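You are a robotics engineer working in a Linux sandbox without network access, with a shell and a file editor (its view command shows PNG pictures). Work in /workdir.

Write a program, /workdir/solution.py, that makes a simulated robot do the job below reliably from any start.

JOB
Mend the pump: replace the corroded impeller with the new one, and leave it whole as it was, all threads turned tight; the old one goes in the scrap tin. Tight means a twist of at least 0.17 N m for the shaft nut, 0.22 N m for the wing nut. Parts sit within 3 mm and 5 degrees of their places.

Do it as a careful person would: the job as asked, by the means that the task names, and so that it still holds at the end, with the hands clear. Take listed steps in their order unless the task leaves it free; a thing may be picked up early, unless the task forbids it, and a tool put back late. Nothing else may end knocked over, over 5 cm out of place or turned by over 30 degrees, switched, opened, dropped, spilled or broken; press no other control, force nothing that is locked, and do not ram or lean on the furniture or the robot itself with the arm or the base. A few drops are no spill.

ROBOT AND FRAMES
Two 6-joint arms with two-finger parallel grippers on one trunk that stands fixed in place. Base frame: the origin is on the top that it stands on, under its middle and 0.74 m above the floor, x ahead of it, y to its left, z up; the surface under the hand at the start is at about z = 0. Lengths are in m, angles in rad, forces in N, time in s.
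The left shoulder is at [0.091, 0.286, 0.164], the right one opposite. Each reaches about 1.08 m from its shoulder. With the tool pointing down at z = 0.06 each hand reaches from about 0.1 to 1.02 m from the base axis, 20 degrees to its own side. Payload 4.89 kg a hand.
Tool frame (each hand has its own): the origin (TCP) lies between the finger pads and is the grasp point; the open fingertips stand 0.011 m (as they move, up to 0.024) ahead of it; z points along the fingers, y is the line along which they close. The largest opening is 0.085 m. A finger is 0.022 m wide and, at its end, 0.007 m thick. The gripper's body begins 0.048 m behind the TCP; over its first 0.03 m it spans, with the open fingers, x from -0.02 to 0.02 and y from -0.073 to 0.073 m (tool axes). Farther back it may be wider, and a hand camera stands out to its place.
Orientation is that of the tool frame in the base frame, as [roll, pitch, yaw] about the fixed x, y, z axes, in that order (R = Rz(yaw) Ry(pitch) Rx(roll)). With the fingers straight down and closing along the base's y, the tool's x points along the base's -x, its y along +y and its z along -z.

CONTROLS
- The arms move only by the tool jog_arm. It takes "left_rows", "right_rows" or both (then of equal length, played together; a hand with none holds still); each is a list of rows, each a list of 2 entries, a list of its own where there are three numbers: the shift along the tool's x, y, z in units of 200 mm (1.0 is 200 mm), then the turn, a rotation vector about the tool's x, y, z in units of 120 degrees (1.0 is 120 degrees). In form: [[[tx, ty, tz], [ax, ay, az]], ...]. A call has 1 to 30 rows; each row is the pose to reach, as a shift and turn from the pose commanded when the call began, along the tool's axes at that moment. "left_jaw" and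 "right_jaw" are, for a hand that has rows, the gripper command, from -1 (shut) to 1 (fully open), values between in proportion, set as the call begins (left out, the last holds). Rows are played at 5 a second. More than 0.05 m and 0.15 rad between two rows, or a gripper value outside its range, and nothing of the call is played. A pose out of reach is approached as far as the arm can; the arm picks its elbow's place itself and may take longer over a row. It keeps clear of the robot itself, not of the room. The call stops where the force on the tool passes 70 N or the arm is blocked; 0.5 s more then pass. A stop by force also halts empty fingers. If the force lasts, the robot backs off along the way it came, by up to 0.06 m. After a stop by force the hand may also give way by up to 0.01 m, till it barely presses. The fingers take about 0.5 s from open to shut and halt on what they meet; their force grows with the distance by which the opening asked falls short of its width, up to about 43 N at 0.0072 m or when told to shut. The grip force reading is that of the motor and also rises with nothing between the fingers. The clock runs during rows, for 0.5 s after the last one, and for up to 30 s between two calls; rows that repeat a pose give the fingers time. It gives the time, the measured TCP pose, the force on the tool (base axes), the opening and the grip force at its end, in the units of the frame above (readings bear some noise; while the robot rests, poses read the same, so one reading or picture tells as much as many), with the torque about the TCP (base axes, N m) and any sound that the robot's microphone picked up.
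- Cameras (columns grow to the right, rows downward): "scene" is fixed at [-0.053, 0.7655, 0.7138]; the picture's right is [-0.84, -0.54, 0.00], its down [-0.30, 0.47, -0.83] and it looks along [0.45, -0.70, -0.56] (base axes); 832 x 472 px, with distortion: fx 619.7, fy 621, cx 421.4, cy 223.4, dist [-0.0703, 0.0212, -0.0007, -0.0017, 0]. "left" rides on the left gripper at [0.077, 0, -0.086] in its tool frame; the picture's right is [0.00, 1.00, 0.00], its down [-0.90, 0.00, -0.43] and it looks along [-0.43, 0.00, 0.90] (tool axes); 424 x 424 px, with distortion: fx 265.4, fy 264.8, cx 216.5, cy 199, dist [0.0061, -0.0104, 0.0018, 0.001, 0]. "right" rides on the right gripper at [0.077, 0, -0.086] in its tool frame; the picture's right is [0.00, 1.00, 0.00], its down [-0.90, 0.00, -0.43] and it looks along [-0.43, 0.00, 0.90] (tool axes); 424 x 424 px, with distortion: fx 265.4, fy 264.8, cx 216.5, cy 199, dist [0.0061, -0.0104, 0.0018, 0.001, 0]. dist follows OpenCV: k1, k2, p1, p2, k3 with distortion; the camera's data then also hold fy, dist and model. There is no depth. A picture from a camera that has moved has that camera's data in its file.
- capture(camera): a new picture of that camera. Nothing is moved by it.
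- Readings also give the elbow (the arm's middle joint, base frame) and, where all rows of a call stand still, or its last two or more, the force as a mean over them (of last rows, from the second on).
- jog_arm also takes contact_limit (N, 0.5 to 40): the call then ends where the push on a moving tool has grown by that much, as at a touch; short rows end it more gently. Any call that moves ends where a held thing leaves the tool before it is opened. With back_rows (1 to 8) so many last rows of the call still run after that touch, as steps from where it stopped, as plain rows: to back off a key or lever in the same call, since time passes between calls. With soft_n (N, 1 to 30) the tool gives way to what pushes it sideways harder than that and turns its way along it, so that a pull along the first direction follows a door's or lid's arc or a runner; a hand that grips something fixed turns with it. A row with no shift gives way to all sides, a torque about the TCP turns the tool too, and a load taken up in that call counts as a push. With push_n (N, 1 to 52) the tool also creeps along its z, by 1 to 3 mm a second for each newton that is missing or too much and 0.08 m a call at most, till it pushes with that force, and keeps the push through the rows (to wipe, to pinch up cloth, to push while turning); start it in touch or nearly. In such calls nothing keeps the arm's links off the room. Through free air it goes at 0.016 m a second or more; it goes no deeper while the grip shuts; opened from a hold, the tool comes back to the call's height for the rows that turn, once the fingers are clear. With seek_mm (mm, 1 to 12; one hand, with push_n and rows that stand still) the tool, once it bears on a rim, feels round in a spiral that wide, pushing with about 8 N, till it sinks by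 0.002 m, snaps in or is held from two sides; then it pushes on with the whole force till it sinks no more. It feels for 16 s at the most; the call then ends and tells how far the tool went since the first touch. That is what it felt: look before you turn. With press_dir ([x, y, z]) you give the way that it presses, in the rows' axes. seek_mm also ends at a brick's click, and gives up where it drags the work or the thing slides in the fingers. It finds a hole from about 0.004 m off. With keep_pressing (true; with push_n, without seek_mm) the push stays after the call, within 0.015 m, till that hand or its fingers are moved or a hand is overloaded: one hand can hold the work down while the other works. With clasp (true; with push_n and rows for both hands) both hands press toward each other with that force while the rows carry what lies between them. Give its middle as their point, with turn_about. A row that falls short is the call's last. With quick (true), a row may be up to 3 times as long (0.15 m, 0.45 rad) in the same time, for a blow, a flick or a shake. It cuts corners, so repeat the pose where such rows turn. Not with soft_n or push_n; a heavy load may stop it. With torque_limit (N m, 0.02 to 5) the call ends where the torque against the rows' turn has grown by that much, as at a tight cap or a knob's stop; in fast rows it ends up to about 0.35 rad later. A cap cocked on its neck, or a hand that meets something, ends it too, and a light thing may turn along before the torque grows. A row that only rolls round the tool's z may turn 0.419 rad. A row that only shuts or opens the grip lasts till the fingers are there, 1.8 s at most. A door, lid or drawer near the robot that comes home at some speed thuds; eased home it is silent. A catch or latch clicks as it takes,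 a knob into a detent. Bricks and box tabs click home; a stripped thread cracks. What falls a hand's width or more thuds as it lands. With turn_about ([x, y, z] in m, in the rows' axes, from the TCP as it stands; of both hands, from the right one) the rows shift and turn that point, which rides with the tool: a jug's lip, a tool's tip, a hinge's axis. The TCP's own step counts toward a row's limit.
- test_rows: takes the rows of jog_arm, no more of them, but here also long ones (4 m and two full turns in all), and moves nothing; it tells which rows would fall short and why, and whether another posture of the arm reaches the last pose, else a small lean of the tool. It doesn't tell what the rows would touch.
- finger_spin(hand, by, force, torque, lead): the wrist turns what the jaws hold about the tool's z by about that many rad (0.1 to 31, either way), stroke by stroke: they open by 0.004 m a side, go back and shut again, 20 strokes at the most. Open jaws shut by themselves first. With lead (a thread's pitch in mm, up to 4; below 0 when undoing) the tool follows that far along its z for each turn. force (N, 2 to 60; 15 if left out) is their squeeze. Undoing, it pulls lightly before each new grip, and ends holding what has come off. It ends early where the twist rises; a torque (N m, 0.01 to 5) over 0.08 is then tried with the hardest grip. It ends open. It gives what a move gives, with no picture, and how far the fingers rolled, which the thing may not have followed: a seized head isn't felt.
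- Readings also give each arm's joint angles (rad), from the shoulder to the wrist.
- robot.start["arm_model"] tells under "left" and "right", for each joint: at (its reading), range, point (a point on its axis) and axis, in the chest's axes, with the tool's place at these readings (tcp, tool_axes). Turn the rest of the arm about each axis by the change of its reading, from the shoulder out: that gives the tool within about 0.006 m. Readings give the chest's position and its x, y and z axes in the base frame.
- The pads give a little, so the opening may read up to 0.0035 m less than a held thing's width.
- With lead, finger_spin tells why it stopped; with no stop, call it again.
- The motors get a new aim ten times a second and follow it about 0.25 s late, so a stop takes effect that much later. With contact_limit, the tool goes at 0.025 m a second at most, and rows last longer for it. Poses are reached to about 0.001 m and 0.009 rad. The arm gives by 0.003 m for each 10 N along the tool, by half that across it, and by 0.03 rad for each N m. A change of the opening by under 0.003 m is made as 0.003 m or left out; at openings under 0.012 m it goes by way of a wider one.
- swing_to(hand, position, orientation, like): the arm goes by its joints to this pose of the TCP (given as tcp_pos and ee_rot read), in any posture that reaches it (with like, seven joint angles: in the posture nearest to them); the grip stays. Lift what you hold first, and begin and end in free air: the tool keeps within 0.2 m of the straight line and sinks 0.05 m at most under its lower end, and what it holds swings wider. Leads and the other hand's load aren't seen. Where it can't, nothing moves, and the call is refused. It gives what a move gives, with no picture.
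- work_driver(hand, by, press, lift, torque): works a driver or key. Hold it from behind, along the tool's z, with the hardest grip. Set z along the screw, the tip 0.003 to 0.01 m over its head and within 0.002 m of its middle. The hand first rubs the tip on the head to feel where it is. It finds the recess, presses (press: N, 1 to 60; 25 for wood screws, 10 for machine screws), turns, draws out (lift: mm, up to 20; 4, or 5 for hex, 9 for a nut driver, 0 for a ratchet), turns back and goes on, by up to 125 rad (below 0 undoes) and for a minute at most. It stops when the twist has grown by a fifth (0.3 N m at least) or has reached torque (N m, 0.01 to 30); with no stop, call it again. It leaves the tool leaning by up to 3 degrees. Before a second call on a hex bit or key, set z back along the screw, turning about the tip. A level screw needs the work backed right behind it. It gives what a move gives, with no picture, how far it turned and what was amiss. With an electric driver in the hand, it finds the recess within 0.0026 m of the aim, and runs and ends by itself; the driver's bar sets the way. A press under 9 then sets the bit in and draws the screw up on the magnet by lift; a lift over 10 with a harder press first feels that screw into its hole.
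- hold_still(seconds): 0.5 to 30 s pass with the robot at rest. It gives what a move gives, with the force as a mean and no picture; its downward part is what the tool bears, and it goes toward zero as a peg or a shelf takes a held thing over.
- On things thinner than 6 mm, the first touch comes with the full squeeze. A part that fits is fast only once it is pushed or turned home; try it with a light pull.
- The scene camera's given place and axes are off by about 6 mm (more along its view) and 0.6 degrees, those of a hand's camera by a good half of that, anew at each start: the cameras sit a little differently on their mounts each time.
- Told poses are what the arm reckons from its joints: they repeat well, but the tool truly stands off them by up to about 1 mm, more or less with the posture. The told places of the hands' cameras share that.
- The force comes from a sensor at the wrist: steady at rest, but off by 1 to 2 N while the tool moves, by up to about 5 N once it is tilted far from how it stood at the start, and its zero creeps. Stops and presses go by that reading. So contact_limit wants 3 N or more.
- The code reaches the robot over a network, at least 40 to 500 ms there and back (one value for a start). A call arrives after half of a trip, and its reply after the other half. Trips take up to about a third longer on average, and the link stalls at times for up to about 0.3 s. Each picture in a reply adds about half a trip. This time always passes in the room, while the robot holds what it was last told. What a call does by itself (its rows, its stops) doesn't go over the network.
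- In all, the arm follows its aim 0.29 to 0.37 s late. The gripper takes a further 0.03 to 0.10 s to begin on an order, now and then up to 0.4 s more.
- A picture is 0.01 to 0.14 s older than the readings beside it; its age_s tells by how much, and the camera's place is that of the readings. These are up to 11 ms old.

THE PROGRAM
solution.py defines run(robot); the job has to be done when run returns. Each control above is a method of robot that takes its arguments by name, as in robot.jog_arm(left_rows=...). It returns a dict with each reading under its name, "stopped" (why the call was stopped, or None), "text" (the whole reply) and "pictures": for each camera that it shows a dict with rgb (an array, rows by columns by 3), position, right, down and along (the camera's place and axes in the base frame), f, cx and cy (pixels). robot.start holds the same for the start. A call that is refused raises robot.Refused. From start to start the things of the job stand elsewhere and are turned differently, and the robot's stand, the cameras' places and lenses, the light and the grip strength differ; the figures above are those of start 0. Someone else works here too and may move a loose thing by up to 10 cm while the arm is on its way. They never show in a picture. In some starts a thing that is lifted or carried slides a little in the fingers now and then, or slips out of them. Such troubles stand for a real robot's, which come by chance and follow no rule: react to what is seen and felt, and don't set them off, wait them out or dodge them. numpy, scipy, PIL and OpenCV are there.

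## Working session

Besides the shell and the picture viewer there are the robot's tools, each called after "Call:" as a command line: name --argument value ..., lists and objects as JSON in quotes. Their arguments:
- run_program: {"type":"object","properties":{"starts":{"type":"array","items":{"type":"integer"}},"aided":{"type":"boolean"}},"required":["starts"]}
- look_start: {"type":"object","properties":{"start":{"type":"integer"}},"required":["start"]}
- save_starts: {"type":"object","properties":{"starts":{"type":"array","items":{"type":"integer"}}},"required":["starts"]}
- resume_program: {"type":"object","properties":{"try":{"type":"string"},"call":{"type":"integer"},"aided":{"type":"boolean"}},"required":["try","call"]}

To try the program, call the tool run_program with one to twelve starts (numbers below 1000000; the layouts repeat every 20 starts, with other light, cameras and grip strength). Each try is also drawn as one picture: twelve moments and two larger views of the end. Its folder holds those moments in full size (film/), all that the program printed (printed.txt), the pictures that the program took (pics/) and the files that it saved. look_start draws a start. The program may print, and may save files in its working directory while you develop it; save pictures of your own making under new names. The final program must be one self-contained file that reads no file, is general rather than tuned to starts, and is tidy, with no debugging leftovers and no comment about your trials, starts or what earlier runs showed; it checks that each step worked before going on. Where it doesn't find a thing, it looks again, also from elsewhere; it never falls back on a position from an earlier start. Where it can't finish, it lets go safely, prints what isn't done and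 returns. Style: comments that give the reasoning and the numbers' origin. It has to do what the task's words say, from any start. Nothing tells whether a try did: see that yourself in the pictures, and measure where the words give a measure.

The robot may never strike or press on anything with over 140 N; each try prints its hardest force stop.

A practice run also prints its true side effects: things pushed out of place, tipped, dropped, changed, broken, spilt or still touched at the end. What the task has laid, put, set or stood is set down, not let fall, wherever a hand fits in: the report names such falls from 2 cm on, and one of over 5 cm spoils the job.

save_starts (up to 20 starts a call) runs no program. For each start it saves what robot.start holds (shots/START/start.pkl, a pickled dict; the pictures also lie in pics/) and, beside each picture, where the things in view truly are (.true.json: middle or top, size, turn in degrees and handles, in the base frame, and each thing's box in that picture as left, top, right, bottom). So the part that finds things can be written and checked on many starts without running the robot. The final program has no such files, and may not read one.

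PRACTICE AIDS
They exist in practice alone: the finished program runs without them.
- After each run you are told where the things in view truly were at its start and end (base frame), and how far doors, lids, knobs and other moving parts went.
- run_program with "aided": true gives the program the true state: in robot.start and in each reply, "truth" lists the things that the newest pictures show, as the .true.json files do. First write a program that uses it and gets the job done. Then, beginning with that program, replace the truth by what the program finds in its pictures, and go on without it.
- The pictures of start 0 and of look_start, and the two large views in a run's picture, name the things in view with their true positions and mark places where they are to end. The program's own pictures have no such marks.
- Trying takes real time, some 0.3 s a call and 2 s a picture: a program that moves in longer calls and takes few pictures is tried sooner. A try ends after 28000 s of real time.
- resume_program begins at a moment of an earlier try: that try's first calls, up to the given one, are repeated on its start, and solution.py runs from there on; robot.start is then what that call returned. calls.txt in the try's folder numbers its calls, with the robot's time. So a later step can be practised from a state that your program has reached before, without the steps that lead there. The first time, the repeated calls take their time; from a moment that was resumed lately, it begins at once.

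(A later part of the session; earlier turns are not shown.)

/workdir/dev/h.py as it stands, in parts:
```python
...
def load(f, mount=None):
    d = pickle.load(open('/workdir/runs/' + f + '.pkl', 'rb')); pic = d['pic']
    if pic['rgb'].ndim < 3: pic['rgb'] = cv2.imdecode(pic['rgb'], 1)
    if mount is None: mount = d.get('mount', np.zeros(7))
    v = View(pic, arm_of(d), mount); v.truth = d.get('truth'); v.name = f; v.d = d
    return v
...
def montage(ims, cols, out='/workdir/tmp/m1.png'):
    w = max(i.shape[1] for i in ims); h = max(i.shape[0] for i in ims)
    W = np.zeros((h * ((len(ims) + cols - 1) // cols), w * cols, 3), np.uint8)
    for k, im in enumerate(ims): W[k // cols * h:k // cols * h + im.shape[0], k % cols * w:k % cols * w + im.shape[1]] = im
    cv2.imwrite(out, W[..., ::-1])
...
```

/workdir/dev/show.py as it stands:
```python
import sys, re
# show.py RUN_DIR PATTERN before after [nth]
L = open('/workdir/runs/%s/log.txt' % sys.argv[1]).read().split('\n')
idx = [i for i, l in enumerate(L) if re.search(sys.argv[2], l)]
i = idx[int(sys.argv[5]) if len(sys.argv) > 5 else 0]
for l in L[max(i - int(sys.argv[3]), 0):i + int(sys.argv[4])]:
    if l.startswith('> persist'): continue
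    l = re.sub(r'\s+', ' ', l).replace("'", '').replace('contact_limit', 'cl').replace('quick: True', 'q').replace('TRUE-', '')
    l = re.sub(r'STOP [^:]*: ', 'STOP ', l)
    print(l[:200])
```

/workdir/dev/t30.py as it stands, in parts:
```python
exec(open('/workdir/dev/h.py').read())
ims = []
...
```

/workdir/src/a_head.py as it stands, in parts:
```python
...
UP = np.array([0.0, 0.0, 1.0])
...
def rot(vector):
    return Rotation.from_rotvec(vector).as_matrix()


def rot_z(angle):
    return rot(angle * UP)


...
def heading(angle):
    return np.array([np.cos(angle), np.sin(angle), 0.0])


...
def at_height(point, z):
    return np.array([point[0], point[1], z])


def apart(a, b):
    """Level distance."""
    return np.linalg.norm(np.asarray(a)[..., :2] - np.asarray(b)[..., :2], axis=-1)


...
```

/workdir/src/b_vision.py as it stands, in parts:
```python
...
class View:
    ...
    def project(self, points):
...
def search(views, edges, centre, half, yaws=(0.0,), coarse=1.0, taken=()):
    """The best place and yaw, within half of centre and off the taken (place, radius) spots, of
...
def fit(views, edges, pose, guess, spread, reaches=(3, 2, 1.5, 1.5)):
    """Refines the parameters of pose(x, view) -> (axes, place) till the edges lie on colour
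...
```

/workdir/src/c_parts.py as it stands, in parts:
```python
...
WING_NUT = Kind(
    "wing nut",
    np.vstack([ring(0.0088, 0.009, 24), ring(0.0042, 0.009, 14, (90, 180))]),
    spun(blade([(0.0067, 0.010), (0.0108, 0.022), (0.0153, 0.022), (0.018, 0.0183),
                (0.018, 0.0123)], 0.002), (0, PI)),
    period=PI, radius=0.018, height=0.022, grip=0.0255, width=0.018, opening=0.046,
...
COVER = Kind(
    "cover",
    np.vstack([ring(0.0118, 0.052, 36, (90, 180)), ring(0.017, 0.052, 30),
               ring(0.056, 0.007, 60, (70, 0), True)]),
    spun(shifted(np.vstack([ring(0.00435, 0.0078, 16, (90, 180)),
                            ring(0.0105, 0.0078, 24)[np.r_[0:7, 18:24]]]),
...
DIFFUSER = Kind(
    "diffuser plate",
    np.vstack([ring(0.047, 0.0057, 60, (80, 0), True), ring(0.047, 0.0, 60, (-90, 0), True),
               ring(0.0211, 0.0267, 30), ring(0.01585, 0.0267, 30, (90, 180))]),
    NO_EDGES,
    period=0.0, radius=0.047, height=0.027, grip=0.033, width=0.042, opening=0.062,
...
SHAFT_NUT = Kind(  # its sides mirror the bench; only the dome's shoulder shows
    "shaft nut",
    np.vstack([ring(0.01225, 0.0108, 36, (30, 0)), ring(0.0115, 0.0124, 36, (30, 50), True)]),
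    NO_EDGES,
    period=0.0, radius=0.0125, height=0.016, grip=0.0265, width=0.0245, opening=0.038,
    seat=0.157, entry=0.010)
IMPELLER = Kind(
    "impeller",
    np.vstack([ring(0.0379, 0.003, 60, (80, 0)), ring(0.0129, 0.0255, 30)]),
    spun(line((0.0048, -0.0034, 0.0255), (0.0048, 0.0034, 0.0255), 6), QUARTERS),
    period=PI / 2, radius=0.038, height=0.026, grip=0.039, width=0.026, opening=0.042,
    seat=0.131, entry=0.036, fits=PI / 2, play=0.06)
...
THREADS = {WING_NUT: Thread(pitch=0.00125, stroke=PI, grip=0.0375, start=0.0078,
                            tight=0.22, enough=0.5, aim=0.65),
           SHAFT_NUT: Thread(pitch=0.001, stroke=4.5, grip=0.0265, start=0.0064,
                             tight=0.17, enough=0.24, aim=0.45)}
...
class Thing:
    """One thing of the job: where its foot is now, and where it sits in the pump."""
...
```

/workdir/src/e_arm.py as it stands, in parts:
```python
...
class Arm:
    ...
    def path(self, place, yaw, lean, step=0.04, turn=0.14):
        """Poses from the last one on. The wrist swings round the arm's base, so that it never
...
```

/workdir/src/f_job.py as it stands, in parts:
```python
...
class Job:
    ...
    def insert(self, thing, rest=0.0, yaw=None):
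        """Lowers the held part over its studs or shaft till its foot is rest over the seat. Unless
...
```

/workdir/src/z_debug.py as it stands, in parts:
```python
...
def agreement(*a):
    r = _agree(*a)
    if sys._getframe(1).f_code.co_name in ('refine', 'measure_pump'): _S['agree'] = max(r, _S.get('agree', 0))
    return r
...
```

View /workdir/tmp/m1.png

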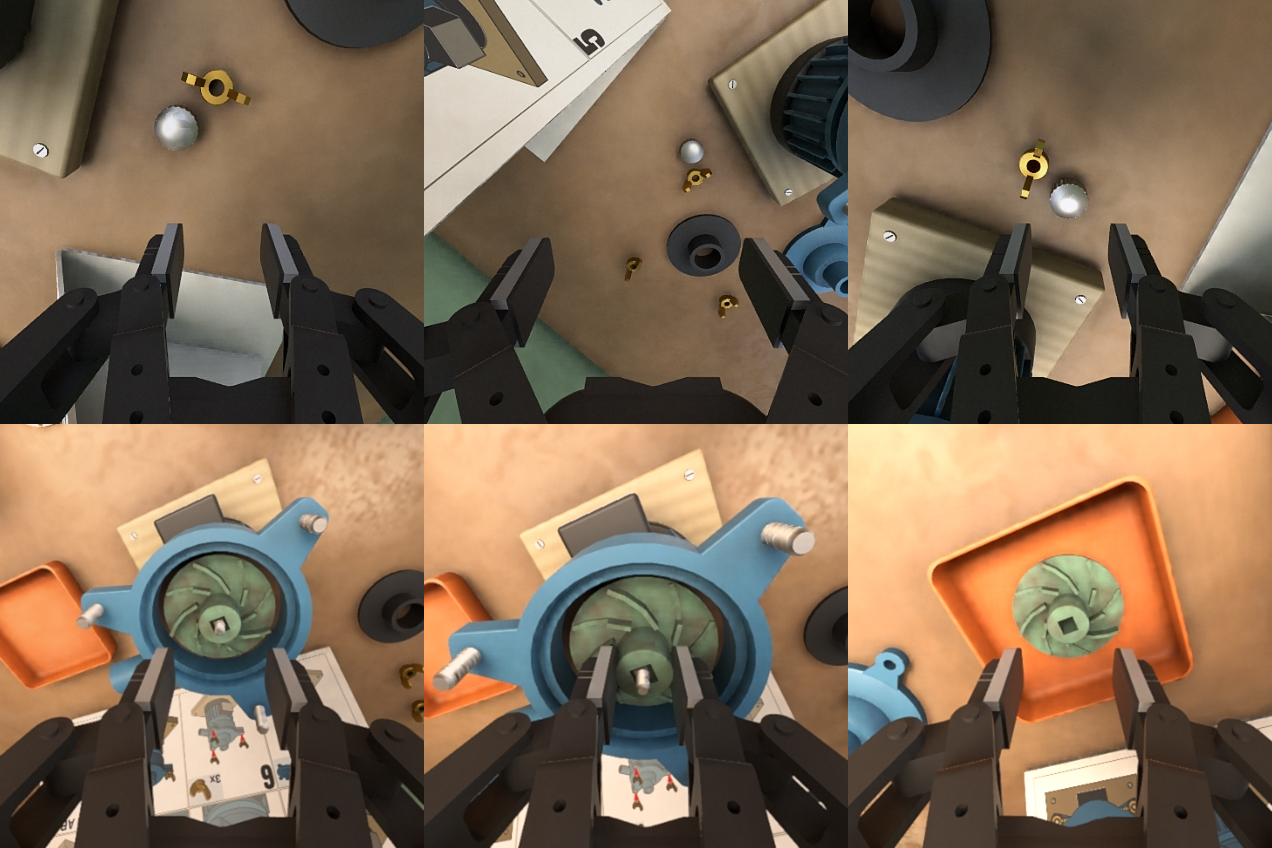

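```bash
cd /workdir; cat > /tmp/a.py <<'E'
import re,glob,collections
for f in sorted(glob.glob('runs/01[34]_start*/log.txt')):
    L=[l.strip() for l in open(f)]; out=[]; cur=None
    for l in L:
        m=re.match(r'> (\w+) <(.*?) \[',l)
        if m and m[1]=='insert': cur=[m[2].replace('wing nut ','w').replace('shaft nut','s')[:3],0,'']; out.append(cur)
        elif m and m[1] in('run_down','confirm','recover'): cur=None
        if cur is not None:
            if re.search(r"r\d+ \{'contact_limit': 4\}",l) and 'STOP' in l: cur[1]+=1
            if l.startswith('= pulled_free'): cur[2]+=l.split()[-1][0]
    print(f.split('/')[1], ' '.join('%s:%d%s'%tuple(c) for c in out))
E
python /tmp/a.py; grep -h "SEE corroded" runs/01[345]_*/log.txt | grep " 0.131 " | sed 's/.*dyaw//; s/tilt.*//' | tr '\n' ' '; echo; grep -h "SEE new imp" runs/01[34]_*/log.txt | grep " 0.19[0-9] *\]" | sed 's/.*dyaw//; s/tilt.*//' | tr '\n' ' '
```

```text
013_start20 new:1 s:2 dif:1 cov:1 w3:2
013_start22 new:1 s:2 dif:1 cov:1 w3:2 w2:4 w1:0
013_start25 new:3 s:2 dif:1 cov:1 w3:2 w2:4 w1:3
013_start27 new:1 s:2
013_start29 new:1 s:2 dif:1 cov:1 w3:2 w2:2 w1:4
013_start30 new:1 s:2 dif:1 cov:1 w3:2 w2:3 w1:0
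013_start31 
013_start32 
013_start34 new:1 s:2 dif:1 cov:1 w3:2
013_start36 new:1 s:0
013_start38 
013_start39 
014_start20 new:1 s:1TTT s:3F dif:1 cov:1 w1:1F w2:1F w3:1F
014_start21 w1:1F s:1F new:1
014_start23 new:1 s:0 s:0 s:0 s:0 s:1F dif:1 cov:1 w1:1F w2:1F w3:1F
014_start24 w1:1F s:1F new:1 s:1F dif:1 cov:1 w1:3F w2:1F w3:1F
014_start26 new:1 s:1F dif:1 cov:1 w1:1F w2:1F w3:1F
014_start28 w1:1F s:1F new:1 s:1F dif:1 cov:1 w1:1F w2:0 w2:0 w2:1F w3:1F
014_start31 new:13 new:6 s:3F
014_start33 new:1 s:1F dif:1 cov:1 w1:1F w2:1F w3:1F
014_start34 new:1 s:1F dif:1 cov:1 w1:1F w2:1F w3:0 w3:0 w3:1F
014_start35 new:1 s:1F dif:1 cov:1 w1:0 w1:0 w1:0 w1:1F w2:1F w3:1F
014_start37 new:1 s:3F dif:1 cov:1 w1:1F w2:1F w3:0 w3:0 w3:0 w3:1F
014_start39 new:0
 -2.0   -1.0   -0.9   0.2   -1.0   0.2   -1.0   2.8   0.9   0.9   4.1   1.8   -0.3   0.6   -0.0   2.2   0.7   1.3   2.8   -10.0   1.9   1.5   -1.0   2.9   -2.4   -0.6   -2.5   -0.4   -0.1   -2.1   -0.6   4.1   1.5   4.3   1.1  
 -1.0  
```

```bash
cd /workdir; python dev/show.py 014_start20 'start_nut' 0 34; for r in 013 014 015; do python dev/events.py $r | grep -v "unseen" | grep -v " carries" | grep -v "take_off\|travel" | head -24; done
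```

```text
> start_nut <shaft nut [0.5804 0.1096 0. ] -1.107>
> insert <shaft nut [0.5804 0.1096 0. ] -1.107> 0.0064 1.7690
#269 t=662.7 l r6 {} [0.5809 0.1095 0.2397] y-1.107 F [-0.2 0.1 -0.8] Tz 0.0 w 0.0248 g 36.9 IN-HAND [ 0.9 -0.5 27.7] tilt 0 yaw -33
#270 t=668.0 l r22 {} [0.2905 0.1498 0.2391] y1.767 F [ 0.2 -0.1 -0.2] Tz 0.01 w 0.0248 g 37.2 IN-HAND [-0.2 0.4 27.1] tilt 0 yaw -32
#271 t=669.4 l r2 {} [0.2906 0.1499 0.2193] y1.767 F [0.4 0.6 0.1] Tz 0.01 w 0.0248 g 36.5 IN-HAND [-0.1 0.5 27.3] tilt 0 yaw -32
> check_hold
#272 t=669.4 capture m-c [ 0.1 0.2 -0.1]
SEE shaft nut True pic 272 agree 0.59 [0.2906 0.1499 0.1919] 1.766 moved [ 0.1 -0.1] err [ 0.6 0.9 -0.1] dyaw 32.2 tilt 0
#273 t=671.6 l r4 {} [0.2911 0.1496 0.1985] y1.767 F [0.2 0.3 0.1] Tz 0.02 w 0.0248 g 36.5 IN-HAND [ 0.7 0.2 27.5] tilt 0 yaw -32
#274 t=673.6 l r10 {cl: 4} [0.2906 0.1499 0.1923] y1.767 F [-1.6 2.1 0. ] Tz 0.02 w 0.0248 g 37.0 STOP the force on the tool changed by as much IN-HAND [-0.1 0.6 27.3] tilt 0 yaw -32
#275 t=679.4 l r24 {q} [0.2904 0.1495 0.1914] y-2.723 F [-0.5 0.2 -1.1] Tz 0.02 w 0.0248 g 36.3 IN-HAND [-0.1 -0.7 27.4] tilt 0 yaw -33
#276 t=681.7 l r7 {} [0.2906 0.1496 0.1971] y-2.723 F [-0.1 0.7 -0.8] Tz 0.01 w 0.0248 g 36.9 IN-HAND [ 0.6 -0.4 28.1] tilt 0 yaw -33
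= pulled_free True
#277 t=686.1 l r17 {q} [0.2908 0.1496 0.1976] y1.772 F [-0.1 0.3 -0.1] Tz 0.02 w 0.0248 g 36.5 IN-HAND [ 0.3 1.1 27.6] tilt 1 yaw -33
#278 t=687.8 l r4 {} [0.2907 0.1494 0.194 ] y1.772 F [-0.9 0.9 -0.2] Tz 0.0 w 0.0248 g 36.7 IN-HAND [ 0.2 0.9 28. ] tilt 1 yaw -33
#279 t=693.5 l r24 {q} [0.2903 0.1495 0.1915] y-2.726 F [-0.2 0.3 -0.4] Tz 0.03 w 0.0248 g 36.9 IN-HAND [-0.1 -0.7 27.5] tilt 0 yaw -33
#280 t=696.0 l r7 {} [0.2902 0.1492 0.1972] y-2.725 F [-0.5 0.6 -0.6] Tz 0.02 w 0.0248 g 36.8 IN-HAND [ 0.1 -0.9 28.2] tilt 0 yaw -33
= pulled_free True
#281 t=700.4 l r17 {q} [0.2902 0.1492 0.1977] y1.770 F [-0.1 0. -0.3] Tz 0.01 w 0.0248 g 36.4 IN-HAND [ 0.2 0.3 27.7] tilt 0 yaw -32
#282 t=702.1 l r4 {} [0.2905 0.1494 0.1941] y1.770 F [-0.7 0.9 0.7] Tz 0.02 w 0.0248 g 37.2 IN-HAND [ 0.3 0.6 28.1] tilt 0 yaw -32
#283 t=707.9 l r24 {q} [0.2904 0.1496 0.191 ] y-2.727 F [-1.7 0.7 -0.9] Tz 0.04 w 0.0248 g 36.9 IN-HAND [-0.1 -0.5 28. ] tilt 0 yaw -33
#284 t=710.0 l r6 {} [0.2911 0.1496 0.196 ] y-2.727 F [-0.1 0.7 -1.1] Tz 0.03 w 0.0248 g 36.9 IN-HAND [ 0.1 -0.5 28. ] tilt 0 yaw -33
= pulled_free True
#285 t=714.4 l r17 {q} [0.2912 0.1496 0.198 ] y1.770 F [ 0.1 1. -1. ] Tz -0.02 w 0.0248 g 36.5 IN-HAND [ 0.5 0.4 28. ] tilt 0 yaw -32
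#286 t=716.2 l r4 {} [0.2907 0.1496 0.1942] y1.770 F [0. 0.7 0.6] Tz 0.01 w 0.0248 g 36.5 IN-HAND [ 0.6 -0.1 28.2] tilt 0 yaw -33
!! Setback: the shaft nut does not take its thread
!! Setback: the shaft nut does not take its thread
> recover <shaft nut [0.2906 0.1499 0.1919] 1.766>
#287 t=719.5 l r12 {cl: 15} [0.2905 0.1498 0.2435] y1.770 F [ 0.1 0.4 -0.6] Tz 0.01 w 0.0248 g 36.3 IN-HAND [-0.4 0.5 27.5] tilt 0 yaw -33
> lay_down
= free_spot [0.26 0.01 0. ]
#288 t=721.5 l r5 {} [0.2604 0.0097 0.2428] y1.510 F [ 0.6 0.4 -0.4] Tz -0.01 w 0.0248 g 36.5 IN-HAND [-0.4 0.4 27.8] tilt 0 yaw -32
#289 t=723.7 l r6 {} [0.26 0.01 0.0776] y1.510 F [-0.3 0.1 -0.2] Tz 0.02 w 0.0248 g 37.0 IN-HAND [ 0.1 0.1 27.6] tilt 0 yaw -32
> set_down [0.26 0.0101 0.0274] 0.0000













     #234 corroded impeller/scrap +5s z0.1433 d[0.2 0.2 1.4] tilt 0>0 dyaw 5
     #611 wing nut 1/insert +2s z0.2458 d[ 0.   0.  -0.5] tilt 0>0 dyaw 7


     #282 shaft nut/insert +27s z0.1896 d[ 2.5 -0.2  0.2] tilt 0>0 dyaw -13
     #260 new impeller/insert +2s z0.2503 d[  7.6 -69.7 210.4] tilt 0>27 dyaw 6 STOP
     #65 wing nut 1/grasp +3s z0.258 d[ 0.1  0.6 61.7] tilt 0>0 dyaw -2
     #116 wing nut 2/grasp +7s z0.2582 d[ 34.4   4.8 232.7] tilt 0>0 dyaw -1
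     #166 wing nut 3/grasp +1s z0.2071 d[-0.7  0.6 10.9] tilt 0>0 dyaw -1
     #239 shaft nut/grasp +3s z0.2331 d[-0.2  0.1 43.5] tilt 0>0 dyaw -3
     #263 new impeller/grasp +3s z0.251 d[8.00e-01 2.00e-01 2.12e+02] tilt 0>0 dyaw -6
     #288 new impeller/grasp +6s z0.251 d[-258.5 -421.3  223.6] tilt 0>161 dyaw -66
     #316 diffuser plate/grasp +7s z0.2313 d[-0.2  0.2 49.8] tilt 0>0 dyaw 0
     #343 wing nut 2/grasp +10s z0.2447 d[ 99.1 -51.7 220.1] tilt 1>0 dyaw 2
     #66 wing nut 1/grasp +4s z0.2587 d[130.8 119.2  70.1] tilt 1>0 dyaw -143
     #118 wing nut 2/grasp +2s z0.2387 d[ 0.6 -0.7 42.6] tilt 0>0 dyaw -1
     #169 wing nut 3/grasp +8s z0.2578 d[ -0.8  -1.3 233. ] tilt 0>0 dyaw 5
     #196 cover/grasp +11s z0.0583 d[ 0.5 -0.3 -7.9] tilt 5>0 dyaw 0 STOP
     #244 shaft nut/grasp +8s z0.0768 d[-0.1 -0.8 50. ] tilt 0>0 dyaw 1
     #269 corroded impeller/scrap +5s z0.3938 d[ -68.8 -236.6  356. ] tilt 0>175 dyaw -58
     #296 new impeller/grasp +10s z0.2308 d[ -0.4  -4.4 192. ] tilt 0>0 dyaw -7
     #321 new impeller/grasp +5s z0.2313 d[108.6 -83.  192.2] tilt 0>0 dyaw 25
     #350 shaft nut/grasp +11s z0.2383 d[-29.9 -57.3 211. ] tilt 0>0 dyaw -1
     #379 shaft nut/grasp +12s z0.1416 d[ -4.7 -14.8 119.5] tilt 0>90 dyaw -41
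     #409 diffuser plate/grasp +13s z0.0687 d[ 0.1  0.  36. ] tilt 0>0 dyaw 0
     #434 diffuser plate/grasp +5s z0.2513 d[-0.8 -0.9 71. ] tilt 0>5 dyaw 0
     #68 wing nut 1/grasp +8s z0.1431 d[1.000e-01 1.000e-01 1.171e+02] tilt 0>0 dyaw -1
     #120 wing nut 2/grasp +8s z0.2213 d[ -0.2   0.6 195.9] tilt 0>0 dyaw 0
     #170 wing nut 3/grasp +1s z0.2074 d[-0.2  0.1 10.8] tilt 0>0 dyaw -1
     #244 shaft nut/grasp +5s z0.2333 d[ 82.4 -90.9 207. ] tilt 0>0 dyaw -86
```

```bash
mkdir -p /workdir/tmp/v2 && cp /workdir/src/*.py /workdir/tmp/v2/; cd /workdir; cat > dev/drops.py <<'E'
# offline cases from the drop experiment
import sys, re; sys.path.insert(0, '/workdir/dev')
from h import *
KINDS = {'wing nut': WING_NUT, 'cover': COVER, 'pump cover': COVER, 'diffuser plate': DIFFUSER, 'shaft nut': SHAFT_NUT, 'new impeller': IMPELLER, 'corroded impeller': IMPELLER}
def cases():
    out = []
    for f in sorted(glob.glob('/workdir/runs/015_start*/log.txt')):
        run = f.split('/')[-2]
        for l in open(f):
            if l.startswith('PUMP'): pump = np.array(re.search(r'\[(.*?)\]', l)[1].split(), float)
            m = re.match(r'DROP (.*?) from \[(.*?)\] rel .* pics (\[.*?\]) (\(.*\))', l)
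            if m:
                c, _, tilt, _, yaw, ft = eval(m[4]); name = m[1].rstrip(' 123')
                out.append(SimpleNamespace(run=run, name=name, kind=KINDS[name], at=np.array(m[2].split(), float), pics=eval(m[3]), c=np.array(c), tilt=tilt, yaw=yaw, foot=ft[0], pump=pump))
    return out
def views_of(c): return [load('%s/%03d' % (c.run, p)) for p in c.pics]
def others_of(c, V):
    out = []
    for v in V:
        for t in v.truth or []:
            if t['name'] in KINDS and 'centre' in t:
                p = np.array(t['centre'], float)
                if np.linalg.norm(p - c.c) < 0.003 and KINDS[t['name']] is c.kind: continue
                if t['name'] == 'pump cover': p = p - 0.014 * heading(np.radians(t['yaw'] + 90))
                p[2] = t['foot_top_z'][0]
                if not any(o.name == t['name'] and np.linalg.norm(o.place - p) < 0.004 for o in out): out.append(Thing(t['name'], KINDS[t['name']], p, np.radians(t['yaw'])))
    return out
E
cat > /tmp/a.py <<'E'
import sys; sys.path.insert(0,'/workdir/dev')
from drops import *
C=cases(); print(len(C))
ims=[]
for c in C:
    if c.tilt>3 or c.foot>0.002 and c.foot<0.12:
        V=views_of(c); v=V[3]
        uv=v.project(c.c); r=int(max(c.kind.radius*1.6,0.035)*265/np.linalg.norm(v.place-c.c))
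        im=cv2.getRectSubPix(v.rgb,(2*r,2*r),tuple(map(float,uv))); im=cv2.resize(im,(210,210),interpolation=cv2.INTER_CUBIC)
        cv2.putText(im,'%s %s t%d z%.3f'%(c.run[-2:],c.name[:5],c.tilt,c.c[2]),(2,12),0,0.42,(255,255,0)); ims.append(im)
montage(ims,6)
E
python /tmp/a.py
```

```text
98
```

View /workdir/tmp/m1.png

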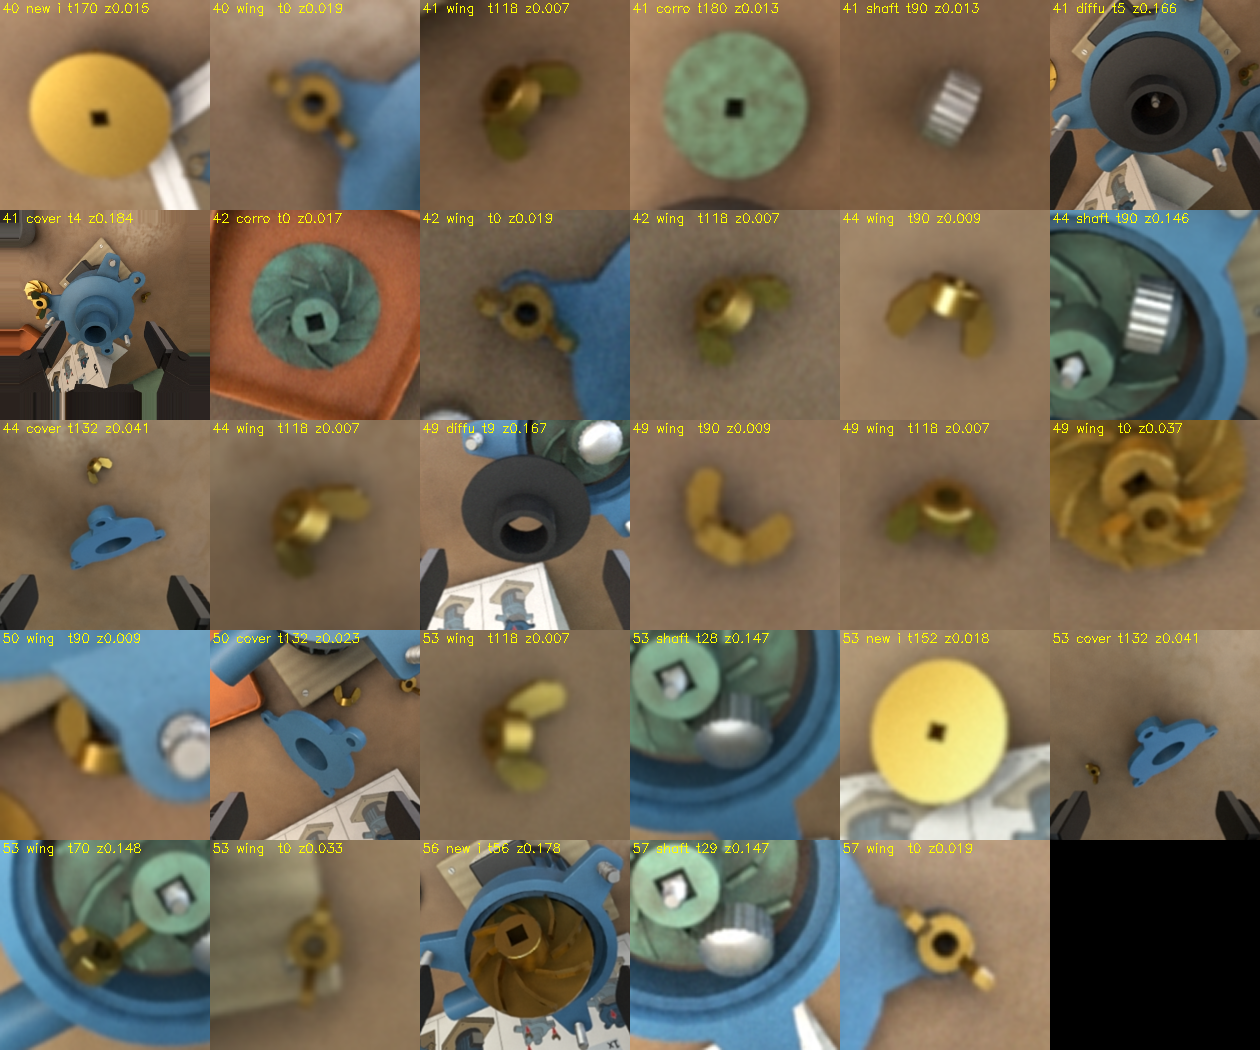

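```bash
cd /workdir; cat > dev/loc.py <<'E'
import sys; sys.path.insert(0,'/workdir/dev')
from drops import *
def locate(kind, views, centre, half, pump, others):
    taken = [(o.place, min(o.kind.radius, 0.018)) for o in others]
    def pose(x, _=None): return rot([x[4], x[5], 0]) @ rot_z(x[3]), x[:3]
    levels = [(at_height(centre, z), half) for z in np.arange(0, 0.035, 0.008)]
    if apart(centre, pump) < half + 0.05: levels += [(at_height(pump, z), 0.09) for z in np.arange(0.131, 0.2, 0.007)]
    out = []
    for middle, reach in levels:
        tk = [t for t, o in zip(taken, others) if (o.place[2] > 0.1) == (middle[2] > 0.1) and (o.kind is kind or abs(o.place[2] + o.kind.height - middle[2] - kind.height) < 0.008)]
        place, _ = search(views, kind.outline, middle, reach, taken=tk, coarse=COARSE)
        for slant in (1e-4,) if kind in THREADS else (1e-4, 0.2):
            spread = [0.003, 0.003, 0.004, 0.05, slant, slant]
            x = fit(views, kind.outline, pose, [*place, 0, 0, 0], spread, (4, 3, 2))
            if len(kind.marks):
                x[3] = max(np.arange(-0.5, 0.5, 0.02) * kind.period, key=lambda turn: agreement(views, kind.marks, *pose([*x[:3], turn, *x[4:]])))
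            x = fit(views, kind.edges, pose, x, spread, (2, 1.5, 1.5))
            out.append((agreement(views, kind.edges, *pose(x)) - 0.3 * slant, x))
    return sorted(out, key=lambda o: -o[0])
COARSE = 1.0
if __name__ == '__main__':
    C = cases(); a, b = int(sys.argv[1]), int(sys.argv[2])
    for k, c in list(enumerate(C))[a::b]:
        V = views_of(c); O = others_of(c, V); p = c.c.copy()
        if c.kind is COVER: p = p - 0.014 * heading(np.radians(c.yaw + 90))
        line_ = '%2d %s %-9s t%3d z%.3f d%.2f |' % (k, c.run[-2:], c.name[:9], c.tilt, c.foot, apart(c.at, c.c))
        for views, centre, half in ((V[:3], c.at, 0.16), (V[3:], c.c, 0.04)):
            t0 = time.time(); out = locate(c.kind, views, centre, half, c.pump, O)
            mid = lambda x: x[:3] + rot([x[4], x[5], 0]) @ UP * c.kind.height / 2
            s, x = out[0]; wrong = [o[0] for o in out if np.linalg.norm(mid(o[1]) - p) > 0.008]
            line_ += ' %.2f err %-18s tilt %2.0f wrong %.2f %.0fs |' % (s, np.round((mid(x) - p) * 1000).astype(int), np.degrees(np.hypot(*x[4:])), max(wrong + [0]), time.time() - t0)
        print(line_, flush=True)
E
export OMP_NUM_THREADS=1 OPENBLAS_NUM_THREADS=1; (timeout 560 python dev/loc.py 0 2 > tmp/loc0.txt 2>&1 &) ; timeout 560 python dev/loc.py 1 2 > tmp/loc1.txt 2>&1; sleep 5; cat tmp/loc0.txt tmp/loc1.txt | sort -n
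```

```text
 0 40 wing nut  t  0 z0.171 d0.00 | 0.54 err [ 0  0 -1]         tilt  0 wrong 0.28 2s | 0.60 err [ 0  0 -1]         tilt  0 wrong 0.31 2s |
 1 40 wing nut  t  0 z0.000 d0.08 | 0.32 err [-1  0  1]         tilt  0 wrong 0.16 0s | 0.38 err [ 0  0 -1]         tilt  0 wrong 0.18 0s |
 2 40 wing nut  t  0 z0.171 d0.00 | 0.49 err [ 0  0 -1]         tilt  0 wrong 0.20 3s | 0.57 err [ 0  0 -1]         tilt  0 wrong 0.22 2s |
 3 40 shaft nut t  0 z0.163 d0.00 | 0.95 err [0 0 1]            tilt  0 wrong 0.59 1s | 0.94 err [0 0 1]            tilt  0 wrong 0.47 3s |
 4 40 new impel t  0 z0.000 d0.00 | 0.84 err [-1  1  1]         tilt  0 wrong 0.51 3s | 0.80 err [0 0 1]            tilt  0 wrong 0.25 1s |
 5 40 new impel t170 z-0.007 d0.45 | 0.35 err [-101  489  173]   tilt  0 wrong 0.35 4s | 0.45 err [-4  2 23]         tilt 10 wrong 0.45 1s |
 6 40 diffuser  t  0 z0.148 d0.00 | 0.63 err [ 0  1 -8]         tilt  6 wrong 0.63 3s | 0.41 err [  0   1 -12]      tilt  0 wrong 0.41 7s |
 7 40 wing nut  t  0 z0.008 d0.12 | 0.38 err [ 0  0 -1]         tilt  0 wrong 0.27 1s | 0.43 err [ 0  0 -1]         tilt  0 wrong 0.16 0s |
 8 41 wing nut  t118 z-0.006 d0.08 | 0.25 err [-175   -3  143]   tilt  0 wrong 0.25 2s | 0.14 err [-4  3 10]         tilt  0 wrong 0.14 0s |
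 9 41 wing nut  t  0 z0.171 d0.00 | 0.48 err [ 0  0 -1]         tilt  0 wrong 0.26 1s | 0.61 err [ 0  0 -1]         tilt  0 wrong 0.36 1s |
10 41 wing nut  t  0 z0.000 d0.00 | 0.40 err [ 0  0 -1]         tilt  0 wrong 0.15 1s | 0.48 err [ 0  0 -1]         tilt  0 wrong 0.20 0s |
11 41 shaft nut t  0 z0.000 d0.00 | 0.89 err [-1  0 -1]         tilt  0 wrong 0.41 0s | 0.92 err [-1  0  0]         tilt  0 wrong 0.47 0s |
12 41 corroded  t180 z0.000 d0.31 | 0.43 err [193 335 137]      tilt  0 wrong 0.43 3s | 0.48 err [ 0  1 22]         tilt  0 wrong 0.48 1s |
13 41 new impel t  0 z0.000 d0.00 | 0.83 err [0 0 0]            tilt  0 wrong 0.52 3s | 0.80 err [0 0 0]            tilt  0 wrong 0.45 1s |
14 41 new impel t  0 z0.000 d0.11 | 0.78 err [0 0 0]            tilt  0 wrong 0.51 4s | 0.81 err [0 0 0]            tilt  0 wrong 0.25 1s |
15 41 shaft nut t  0 z0.000 d0.00 | 0.98 err [  41 -140   38]   tilt  0 wrong 0.98 0s | 0.88 err [0 0 1]            tilt  0 wrong 0.42 0s |
16 41 shaft nut t 90 z-0.005 d0.02 | 0.60 err [4 6 2]            tilt  0 wrong 0.57 0s | 0.53 err [ 3  4 -2]         tilt  0 wrong 0.47 0s |
17 41 diffuser  t  0 z0.000 d0.00 | 0.92 err [ 0  0 -1]         tilt  0 wrong 0.56 4s | 0.93 err [ 0  0 -1]         tilt  0 wrong 0.50 1s |
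18 41 diffuser  t  5 z0.147 d0.00 | 0.84 err [ 0 -1  0]         tilt  5 wrong 0.54 4s | 0.79 err [ 0 -1  0]         tilt  5 wrong 0.33 7s |
19 41 cover     t  4 z0.153 d0.02 | 0.70 err [ 0 -1  1]         tilt  4 wrong 0.42 5s | 0.67 err [ 0 -1  1]         tilt  4 wrong 0.17 7s |
20 41 wing nut  t  0 z0.171 d0.00 | 0.52 err [ 0  0 -1]         tilt  0 wrong 0.24 1s | 0.61 err [ 0  0 -1]         tilt  0 wrong 0.25 1s |
21 42 wing nut  t  0 z0.000 d0.00 | 0.33 err [ 1  0 -1]         tilt  0 wrong 0.21 0s | 0.38 err [0 0 0]            tilt  0 wrong 0.15 0s |
22 42 wing nut  t  0 z0.000 d0.00 | 0.37 err [0 0 1]            tilt  0 wrong 0.17 0s | 0.42 err [0 0 0]            tilt  0 wrong 0.15 0s |
23 42 wing nut  t  0 z0.171 d0.00 | 0.56 err [ 0  0 -1]         tilt  0 wrong 0.26 1s | 0.63 err [0 0 0]            tilt  0 wrong 0.35 2s |
24 42 shaft nut t  0 z0.000 d0.16 | 0.85 err [1 1 0]            tilt  0 wrong 0.77 0s | 0.79 err [ 2  1 -3]         tilt  0 wrong 0.45 0s |
25 42 corroded  t  0 z0.004 d0.00 | 0.92 err [0 0 0]            tilt  0 wrong 0.49 3s | 0.93 err [0 0 0]            tilt  0 wrong 0.26 1s |
26 42 new impel t  0 z0.000 d0.00 | 0.81 err [ 1 -1  0]         tilt  0 wrong 0.57 3s | 0.82 err [1 0 1]            tilt  0 wrong 0.27 1s |
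27 42 new impel t  0 z0.000 d0.01 | 0.82 err [1 0 1]            tilt  0 wrong 0.44 3s | 0.79 err [ 0 -1  0]         tilt  0 wrong 0.36 1s |
28 42 shaft nut t  0 z0.000 d0.01 | 0.97 err [ -2 106  37]      tilt  0 wrong 0.97 2s | 0.93 err [0 0 1]            tilt  0 wrong 0.79 0s |
29 42 diffuser  t  0 z0.000 d0.23 | 0.47 err [ -62 -252  151]   tilt  0 wrong 0.47 3s | 0.92 err [0 0 0]            tilt  0 wrong 0.50 1s |
30 42 diffuser  t  0 z0.000 d0.00 | 0.90 err [1 0 0]            tilt  0 wrong 0.55 4s | 0.89 err [1 0 0]            tilt  0 wrong 0.47 1s |
31 42 wing nut  t  0 z0.008 d0.21 | 0.23 err [111  66  -4]      tilt  0 wrong 0.23 0s | 0.45 err [0 1 0]            tilt  0 wrong 0.23 0s |
32 42 wing nut  t  0 z0.000 d0.08 | 0.29 err [-17 -78   5]      tilt  0 wrong 0.29 0s | 0.50 err [1 1 0]            tilt  0 wrong 0.16 0s |
33 42 wing nut  t118 z-0.006 d0.07 | 0.16 err [  59 -134    8]   tilt  0 wrong 0.16 0s | 0.11 err [-2  1  9]         tilt  0 wrong 0.11 0s |
34 43 wing nut  t  0 z0.171 d0.00 | 0.52 err [ 0  0 -1]         tilt  0 wrong 0.26 1s | 0.60 err [ 0  0 -1]         tilt  0 wrong 0.40 2s |
35 43 wing nut  t  0 z0.000 d0.00 | 0.34 err [ 0  0 -2]         tilt  0 wrong 0.29 1s | 0.45 err [-1  0 -1]         tilt  0 wrong 0.16 0s |
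36 43 wing nut  t  0 z0.171 d0.00 | 0.50 err [ 0  0 -1]         tilt  0 wrong 0.27 2s | 0.59 err [ 0  0 -1]         tilt  0 wrong 0.20 2s |
37 44 wing nut  t  0 z0.000 d0.00 | 0.33 err [ 0  1 -1]         tilt  0 wrong 0.26 0s | 0.44 err [ 1  0 -1]         tilt  0 wrong 0.15 0s |
38 44 wing nut  t 90 z-0.005 d0.17 | 0.32 err [-6 -1 -5]         tilt  0 wrong 0.32 1s | 0.15 err [-2  5  6]         tilt  0 wrong 0.15 0s |
39 44 wing nut  t  0 z0.171 d0.00 | 0.47 err [ 0  0 -1]         tilt  0 wrong 0.27 1s | 0.57 err [ 0  0 -1]         tilt  0 wrong 0.26 1s |
40 44 shaft nut t 90 z0.129 d0.07 | 0.92 err [  4 -29  10]      tilt  0 wrong 0.92 1s | 0.64 err [ 0 -1  0]         tilt  0 wrong 0.50 2s |
41 44 new impel t  2 z0.156 d0.00 | 0.32 err [ 150   12 -124]   tilt  0 wrong 0.32 4s | 0.23 err [-23   3 -12]      tilt  0 wrong 0.23 5s |
42 44 cover     t132 z-0.034 d0.22 | 0.41 err [ -72 -267  133]   tilt  0 wrong 0.41 4s | 0.14 err [ -7  46 -12]      tilt  0 wrong 0.14 1s |
43 44 wing nut  t118 z-0.006 d0.23 | 0.31 err [ -25 -251  178]   tilt  0 wrong 0.31 2s | 0.14 err [40 25 26]         tilt  0 wrong 0.14 0s |
44 46 wing nut  t  0 z0.171 d0.00 | 0.54 err [ 1  0 -1]         tilt  0 wrong 0.28 1s | 0.56 err [ 0  0 -1]         tilt  0 wrong 0.20 1s |
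45 46 wing nut  t  0 z0.167 d0.00 | 0.49 err [0 0 0]            tilt  0 wrong 0.22 3s | 0.57 err [0 0 0]            tilt  0 wrong 0.22 2s |
46 46 wing nut  t  0 z0.171 d0.00 | 0.46 err [ 0 -1 -1]         tilt  0 wrong 0.28 1s | 0.55 err [ 0  0 -1]         tilt  0 wrong 0.41 1s |
47 47 wing nut  t  0 z0.000 d0.00 | 0.52 err [-173    2  179]   tilt  0 wrong 0.52 1s | 0.38 err [ 0  1 -1]         tilt  0 wrong 0.16 0s |
48 47 wing nut  t  0 z0.000 d0.00 | 0.31 err [ 1  0 -1]         tilt  0 wrong 0.14 0s | 0.43 err [ 0  1 -1]         tilt  0 wrong 0.22 0s |
49 47 wing nut  t  0 z0.000 d0.01 | 0.31 err [ 0  0 -1]         tilt  0 wrong 0.24 1s | 0.39 err [ 0  0 -1]         tilt  0 wrong 0.20 0s |
50 49 wing nut  t  0 z0.000 d0.01 | 0.24 err [-2 -1  0]         tilt  0 wrong 0.17 0s | 0.42 err [-1 -1 -1]         tilt  0 wrong 0.18 0s |
51 49 wing nut  t  0 z0.000 d0.00 | 0.30 err [-1 -1  0]         tilt  0 wrong 0.21 0s | 0.45 err [ 0  0 -1]         tilt  0 wrong 0.18 0s |
52 49 wing nut  t  0 z0.000 d0.00 | 0.35 err [-1  0 -2]         tilt  0 wrong 0.15 0s | 0.42 err [-1  0 -1]         tilt  0 wrong 0.22 0s |
53 49 shaft nut t  0 z0.000 d0.01 | 0.90 err [ 0  0 -1]         tilt  0 wrong 0.80 0s | 0.92 err [0 0 0]            tilt  0 wrong 0.59 0s |
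54 49 corroded  t  0 z0.131 d0.00 | 0.83 err [-1  0  0]         tilt  0 wrong 0.52 3s | 0.82 err [-1  0  0]         tilt  0 wrong 0.41 5s |
55 49 new impel t  0 z0.000 d0.10 | 0.81 err [-1 -1  0]         tilt  0 wrong 0.44 3s | 0.85 err [-1 -1  0]         tilt  0 wrong 0.44 1s |
56 49 new impel t  0 z0.000 d0.00 | 0.84 err [-1 -1 -1]         tilt  0 wrong 0.51 3s | 0.85 err [-1 -1  0]         tilt  0 wrong 0.44 1s |
57 49 shaft nut t  0 z0.000 d0.01 | 0.92 err [0 0 3]            tilt  0 wrong 0.85 0s | 0.92 err [0 0 0]            tilt  0 wrong 0.38 0s |
58 49 shaft nut t  0 z0.163 d0.00 | 0.95 err [0 0 0]            tilt  0 wrong 0.67 2s | 0.93 err [0 0 1]            tilt  0 wrong 0.45 3s |
59 49 diffuser  t  0 z0.000 d0.00 | 0.90 err [-1  0 -1]         tilt  0 wrong 0.63 3s | 0.89 err [ 0  0 -1]         tilt  0 wrong 0.59 1s |
60 49 diffuser  t  9 z0.144 d0.03 | 0.77 err [0 0 0]            tilt  9 wrong 0.43 4s | 0.72 err [0 0 0]            tilt  9 wrong 0.41 6s |
61 49 cover     t  0 z0.000 d0.02 | 0.91 err [-1  0 -1]         tilt  0 wrong 0.47 4s | 0.90 err [-1  0  0]         tilt  0 wrong 0.37 1s |
62 49 cover     t  0 z0.000 d0.02 | 0.89 err [-1 -1 -1]         tilt  0 wrong 0.44 3s | 0.89 err [-1  0  0]         tilt  0 wrong 0.33 1s |
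63 49 wing nut  t  0 z0.000 d0.00 | 0.25 err [ -45 -150   19]   tilt  0 wrong 0.25 0s | 0.41 err [-1 -1 -1]         tilt  0 wrong 0.15 0s |
64 49 wing nut  t 90 z-0.005 d0.14 | 0.27 err [-127 -218  166]   tilt  0 wrong 0.27 1s | 0.20 err [ -7 -13  -3]      tilt  0 wrong 0.20 0s |
65 49 wing nut  t118 z-0.006 d0.07 | 0.17 err [-91  31  23]      tilt  0 wrong 0.17 1s | 0.18 err [-9  2  5]         tilt  0 wrong 0.18 0s |
66 49 wing nut  t  0 z0.026 d0.00 | 0.29 err [-1  0 -2]         tilt  0 wrong 0.22 1s | 0.32 err [-1  0 -1]         tilt  0 wrong 0.17 0s |
67 50 wing nut  t 90 z-0.006 d0.04 | 0.18 err [ -8 -50 127]      tilt  0 wrong 0.18 1s | 0.16 err [ 4 -5  9]         tilt  0 wrong 0.16 0s |
68 50 wing nut  t  0 z0.171 d0.00 | 0.50 err [0 0 0]            tilt  0 wrong 0.22 1s | 0.64 err [ 0  0 -1]         tilt  0 wrong 0.23 2s |
69 50 wing nut  t  0 z0.163 d0.00 | 0.51 err [ 0  0 -1]         tilt  0 wrong 0.22 1s | 0.61 err [0 0 0]            tilt  0 wrong 0.17 1s |
70 50 shaft nut t  0 z0.163 d0.00 | 0.88 err [0 0 0]            tilt  0 wrong 0.87 1s | 0.87 err [0 0 1]            tilt  0 wrong 0.48 2s |
71 50 new impel t  1 z0.178 d0.00 | 0.24 err [ -48 -164 -157]   tilt  0 wrong 0.24 3s | 0.21 err [ -9 -20 -34]      tilt  0 wrong 0.21 5s |
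72 50 diffuser  t  0 z0.000 d0.40 | 0.50 err [ -42 -296    6]   tilt  0 wrong 0.50 4s | 0.93 err [0 0 0]            tilt  0 wrong 0.45 1s |
73 50 diffuser  t  0 z0.000 d0.00 | 0.89 err [ 0 -1 -1]         tilt  0 wrong 0.64 3s | 0.91 err [ 0  0 -1]         tilt  0 wrong 0.48 1s |
74 50 cover     t132 z-0.071 d0.10 | 0.38 err [-105   95  151]   tilt  0 wrong 0.38 5s | 0.16 err [21  2 19]         tilt  0 wrong 0.16 1s |
75 53 wing nut  t118 z-0.006 d0.08 | 0.21 err [-4  0 24]         tilt  0 wrong 0.21 0s | 0.16 err [-13   1   6]      tilt  0 wrong 0.16 0s |
76 53 wing nut  t  0 z0.000 d0.00 | 0.28 err [1 1 1]            tilt  0 wrong 0.14 1s | 0.38 err [0 1 0]            tilt  0 wrong 0.15 0s |
77 53 wing nut  t  0 z0.000 d0.00 | 0.30 err [1 0 1]            tilt  0 wrong 0.17 0s | 0.41 err [1 0 0]            tilt  0 wrong 0.20 0s |
78 53 shaft nut t 28 z0.134 d0.00 | 0.93 err [-28  -6   9]      tilt  0 wrong 0.93 1s | 0.49 err [-31  -3  17]      tilt  0 wrong 0.49 2s |
79 53 new impel t152 z-0.019 d0.18 | 0.35 err [-214   89  167]   tilt  0 wrong 0.35 3s | 0.51 err [-2 -2 11]         tilt  0 wrong 0.51 1s |
80 53 diffuser  t  0 z0.000 d0.30 | 0.57 err [-388  -20  151]   tilt  0 wrong 0.57 4s | 0.82 err [ 1 -1  1]         tilt  0 wrong 0.00 1s |
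81 53 cover     t132 z-0.036 d0.33 | 0.43 err [ -37 -375  133]   tilt  0 wrong 0.43 4s | 0.15 err [ 3 39 -1]         tilt  0 wrong 0.15 1s |
82 53 wing nut  t 70 z0.126 d0.02 | 0.16 err [  18   27 -114]   tilt  0 wrong 0.16 1s | 0.20 err [-43  95   8]      tilt  0 wrong 0.20 2s |
83 53 wing nut  t  0 z0.022 d0.00 | 0.28 err [ 1 -1  0]         tilt  0 wrong 0.24 2s | 0.37 err [1 0 0]            tilt  0 wrong 0.17 0s |
85 56 wing nut  t  0 z0.171 d0.00 | 0.50 err [-1  0 -1]         tilt  0 wrong 0.26 1s | 0.60 err [0 0 0]            tilt  0 wrong 0.21 2s |
87 56 shaft nut t  0 z0.163 d0.00 | 0.80 err [0 0 1]            tilt  0 wrong 0.53 1s | 0.82 err [0 0 1]            tilt  0 wrong 0.41 2s |
89 56 wing nut  t  0 z0.155 d0.00 | 0.51 err [0 0 0]            tilt  0 wrong 0.20 1s | 0.65 err [0 0 0]            tilt  0 wrong 0.27 2s |
91 57 wing nut  t  0 z0.171 d0.00 | 0.51 err [ 0  0 -1]         tilt  0 wrong 0.21 2s | 0.57 err [ 0  0 -1]         tilt  0 wrong 0.27 2s |
93 57 shaft nut t 29 z0.133 d0.00 | 0.94 err [-28  -5   8]      tilt  0 wrong 0.94 2s | 0.55 err [-3  2 -2]         tilt  0 wrong 0.47 4s |
95 57 wing nut  t  0 z0.000 d0.01 | 0.26 err [-157  -89    0]   tilt  0 wrong 0.26 1s | 0.45 err [ 0  0 -1]         tilt  0 wrong 0.19 0s |
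97 57 wing nut  t  0 z0.008 d0.25 | 0.26 err [112 -68   0]      tilt  0 wrong 0.26 2s | 0.50 err [0 0 0]            tilt  0 wrong 0.19 1s |
```

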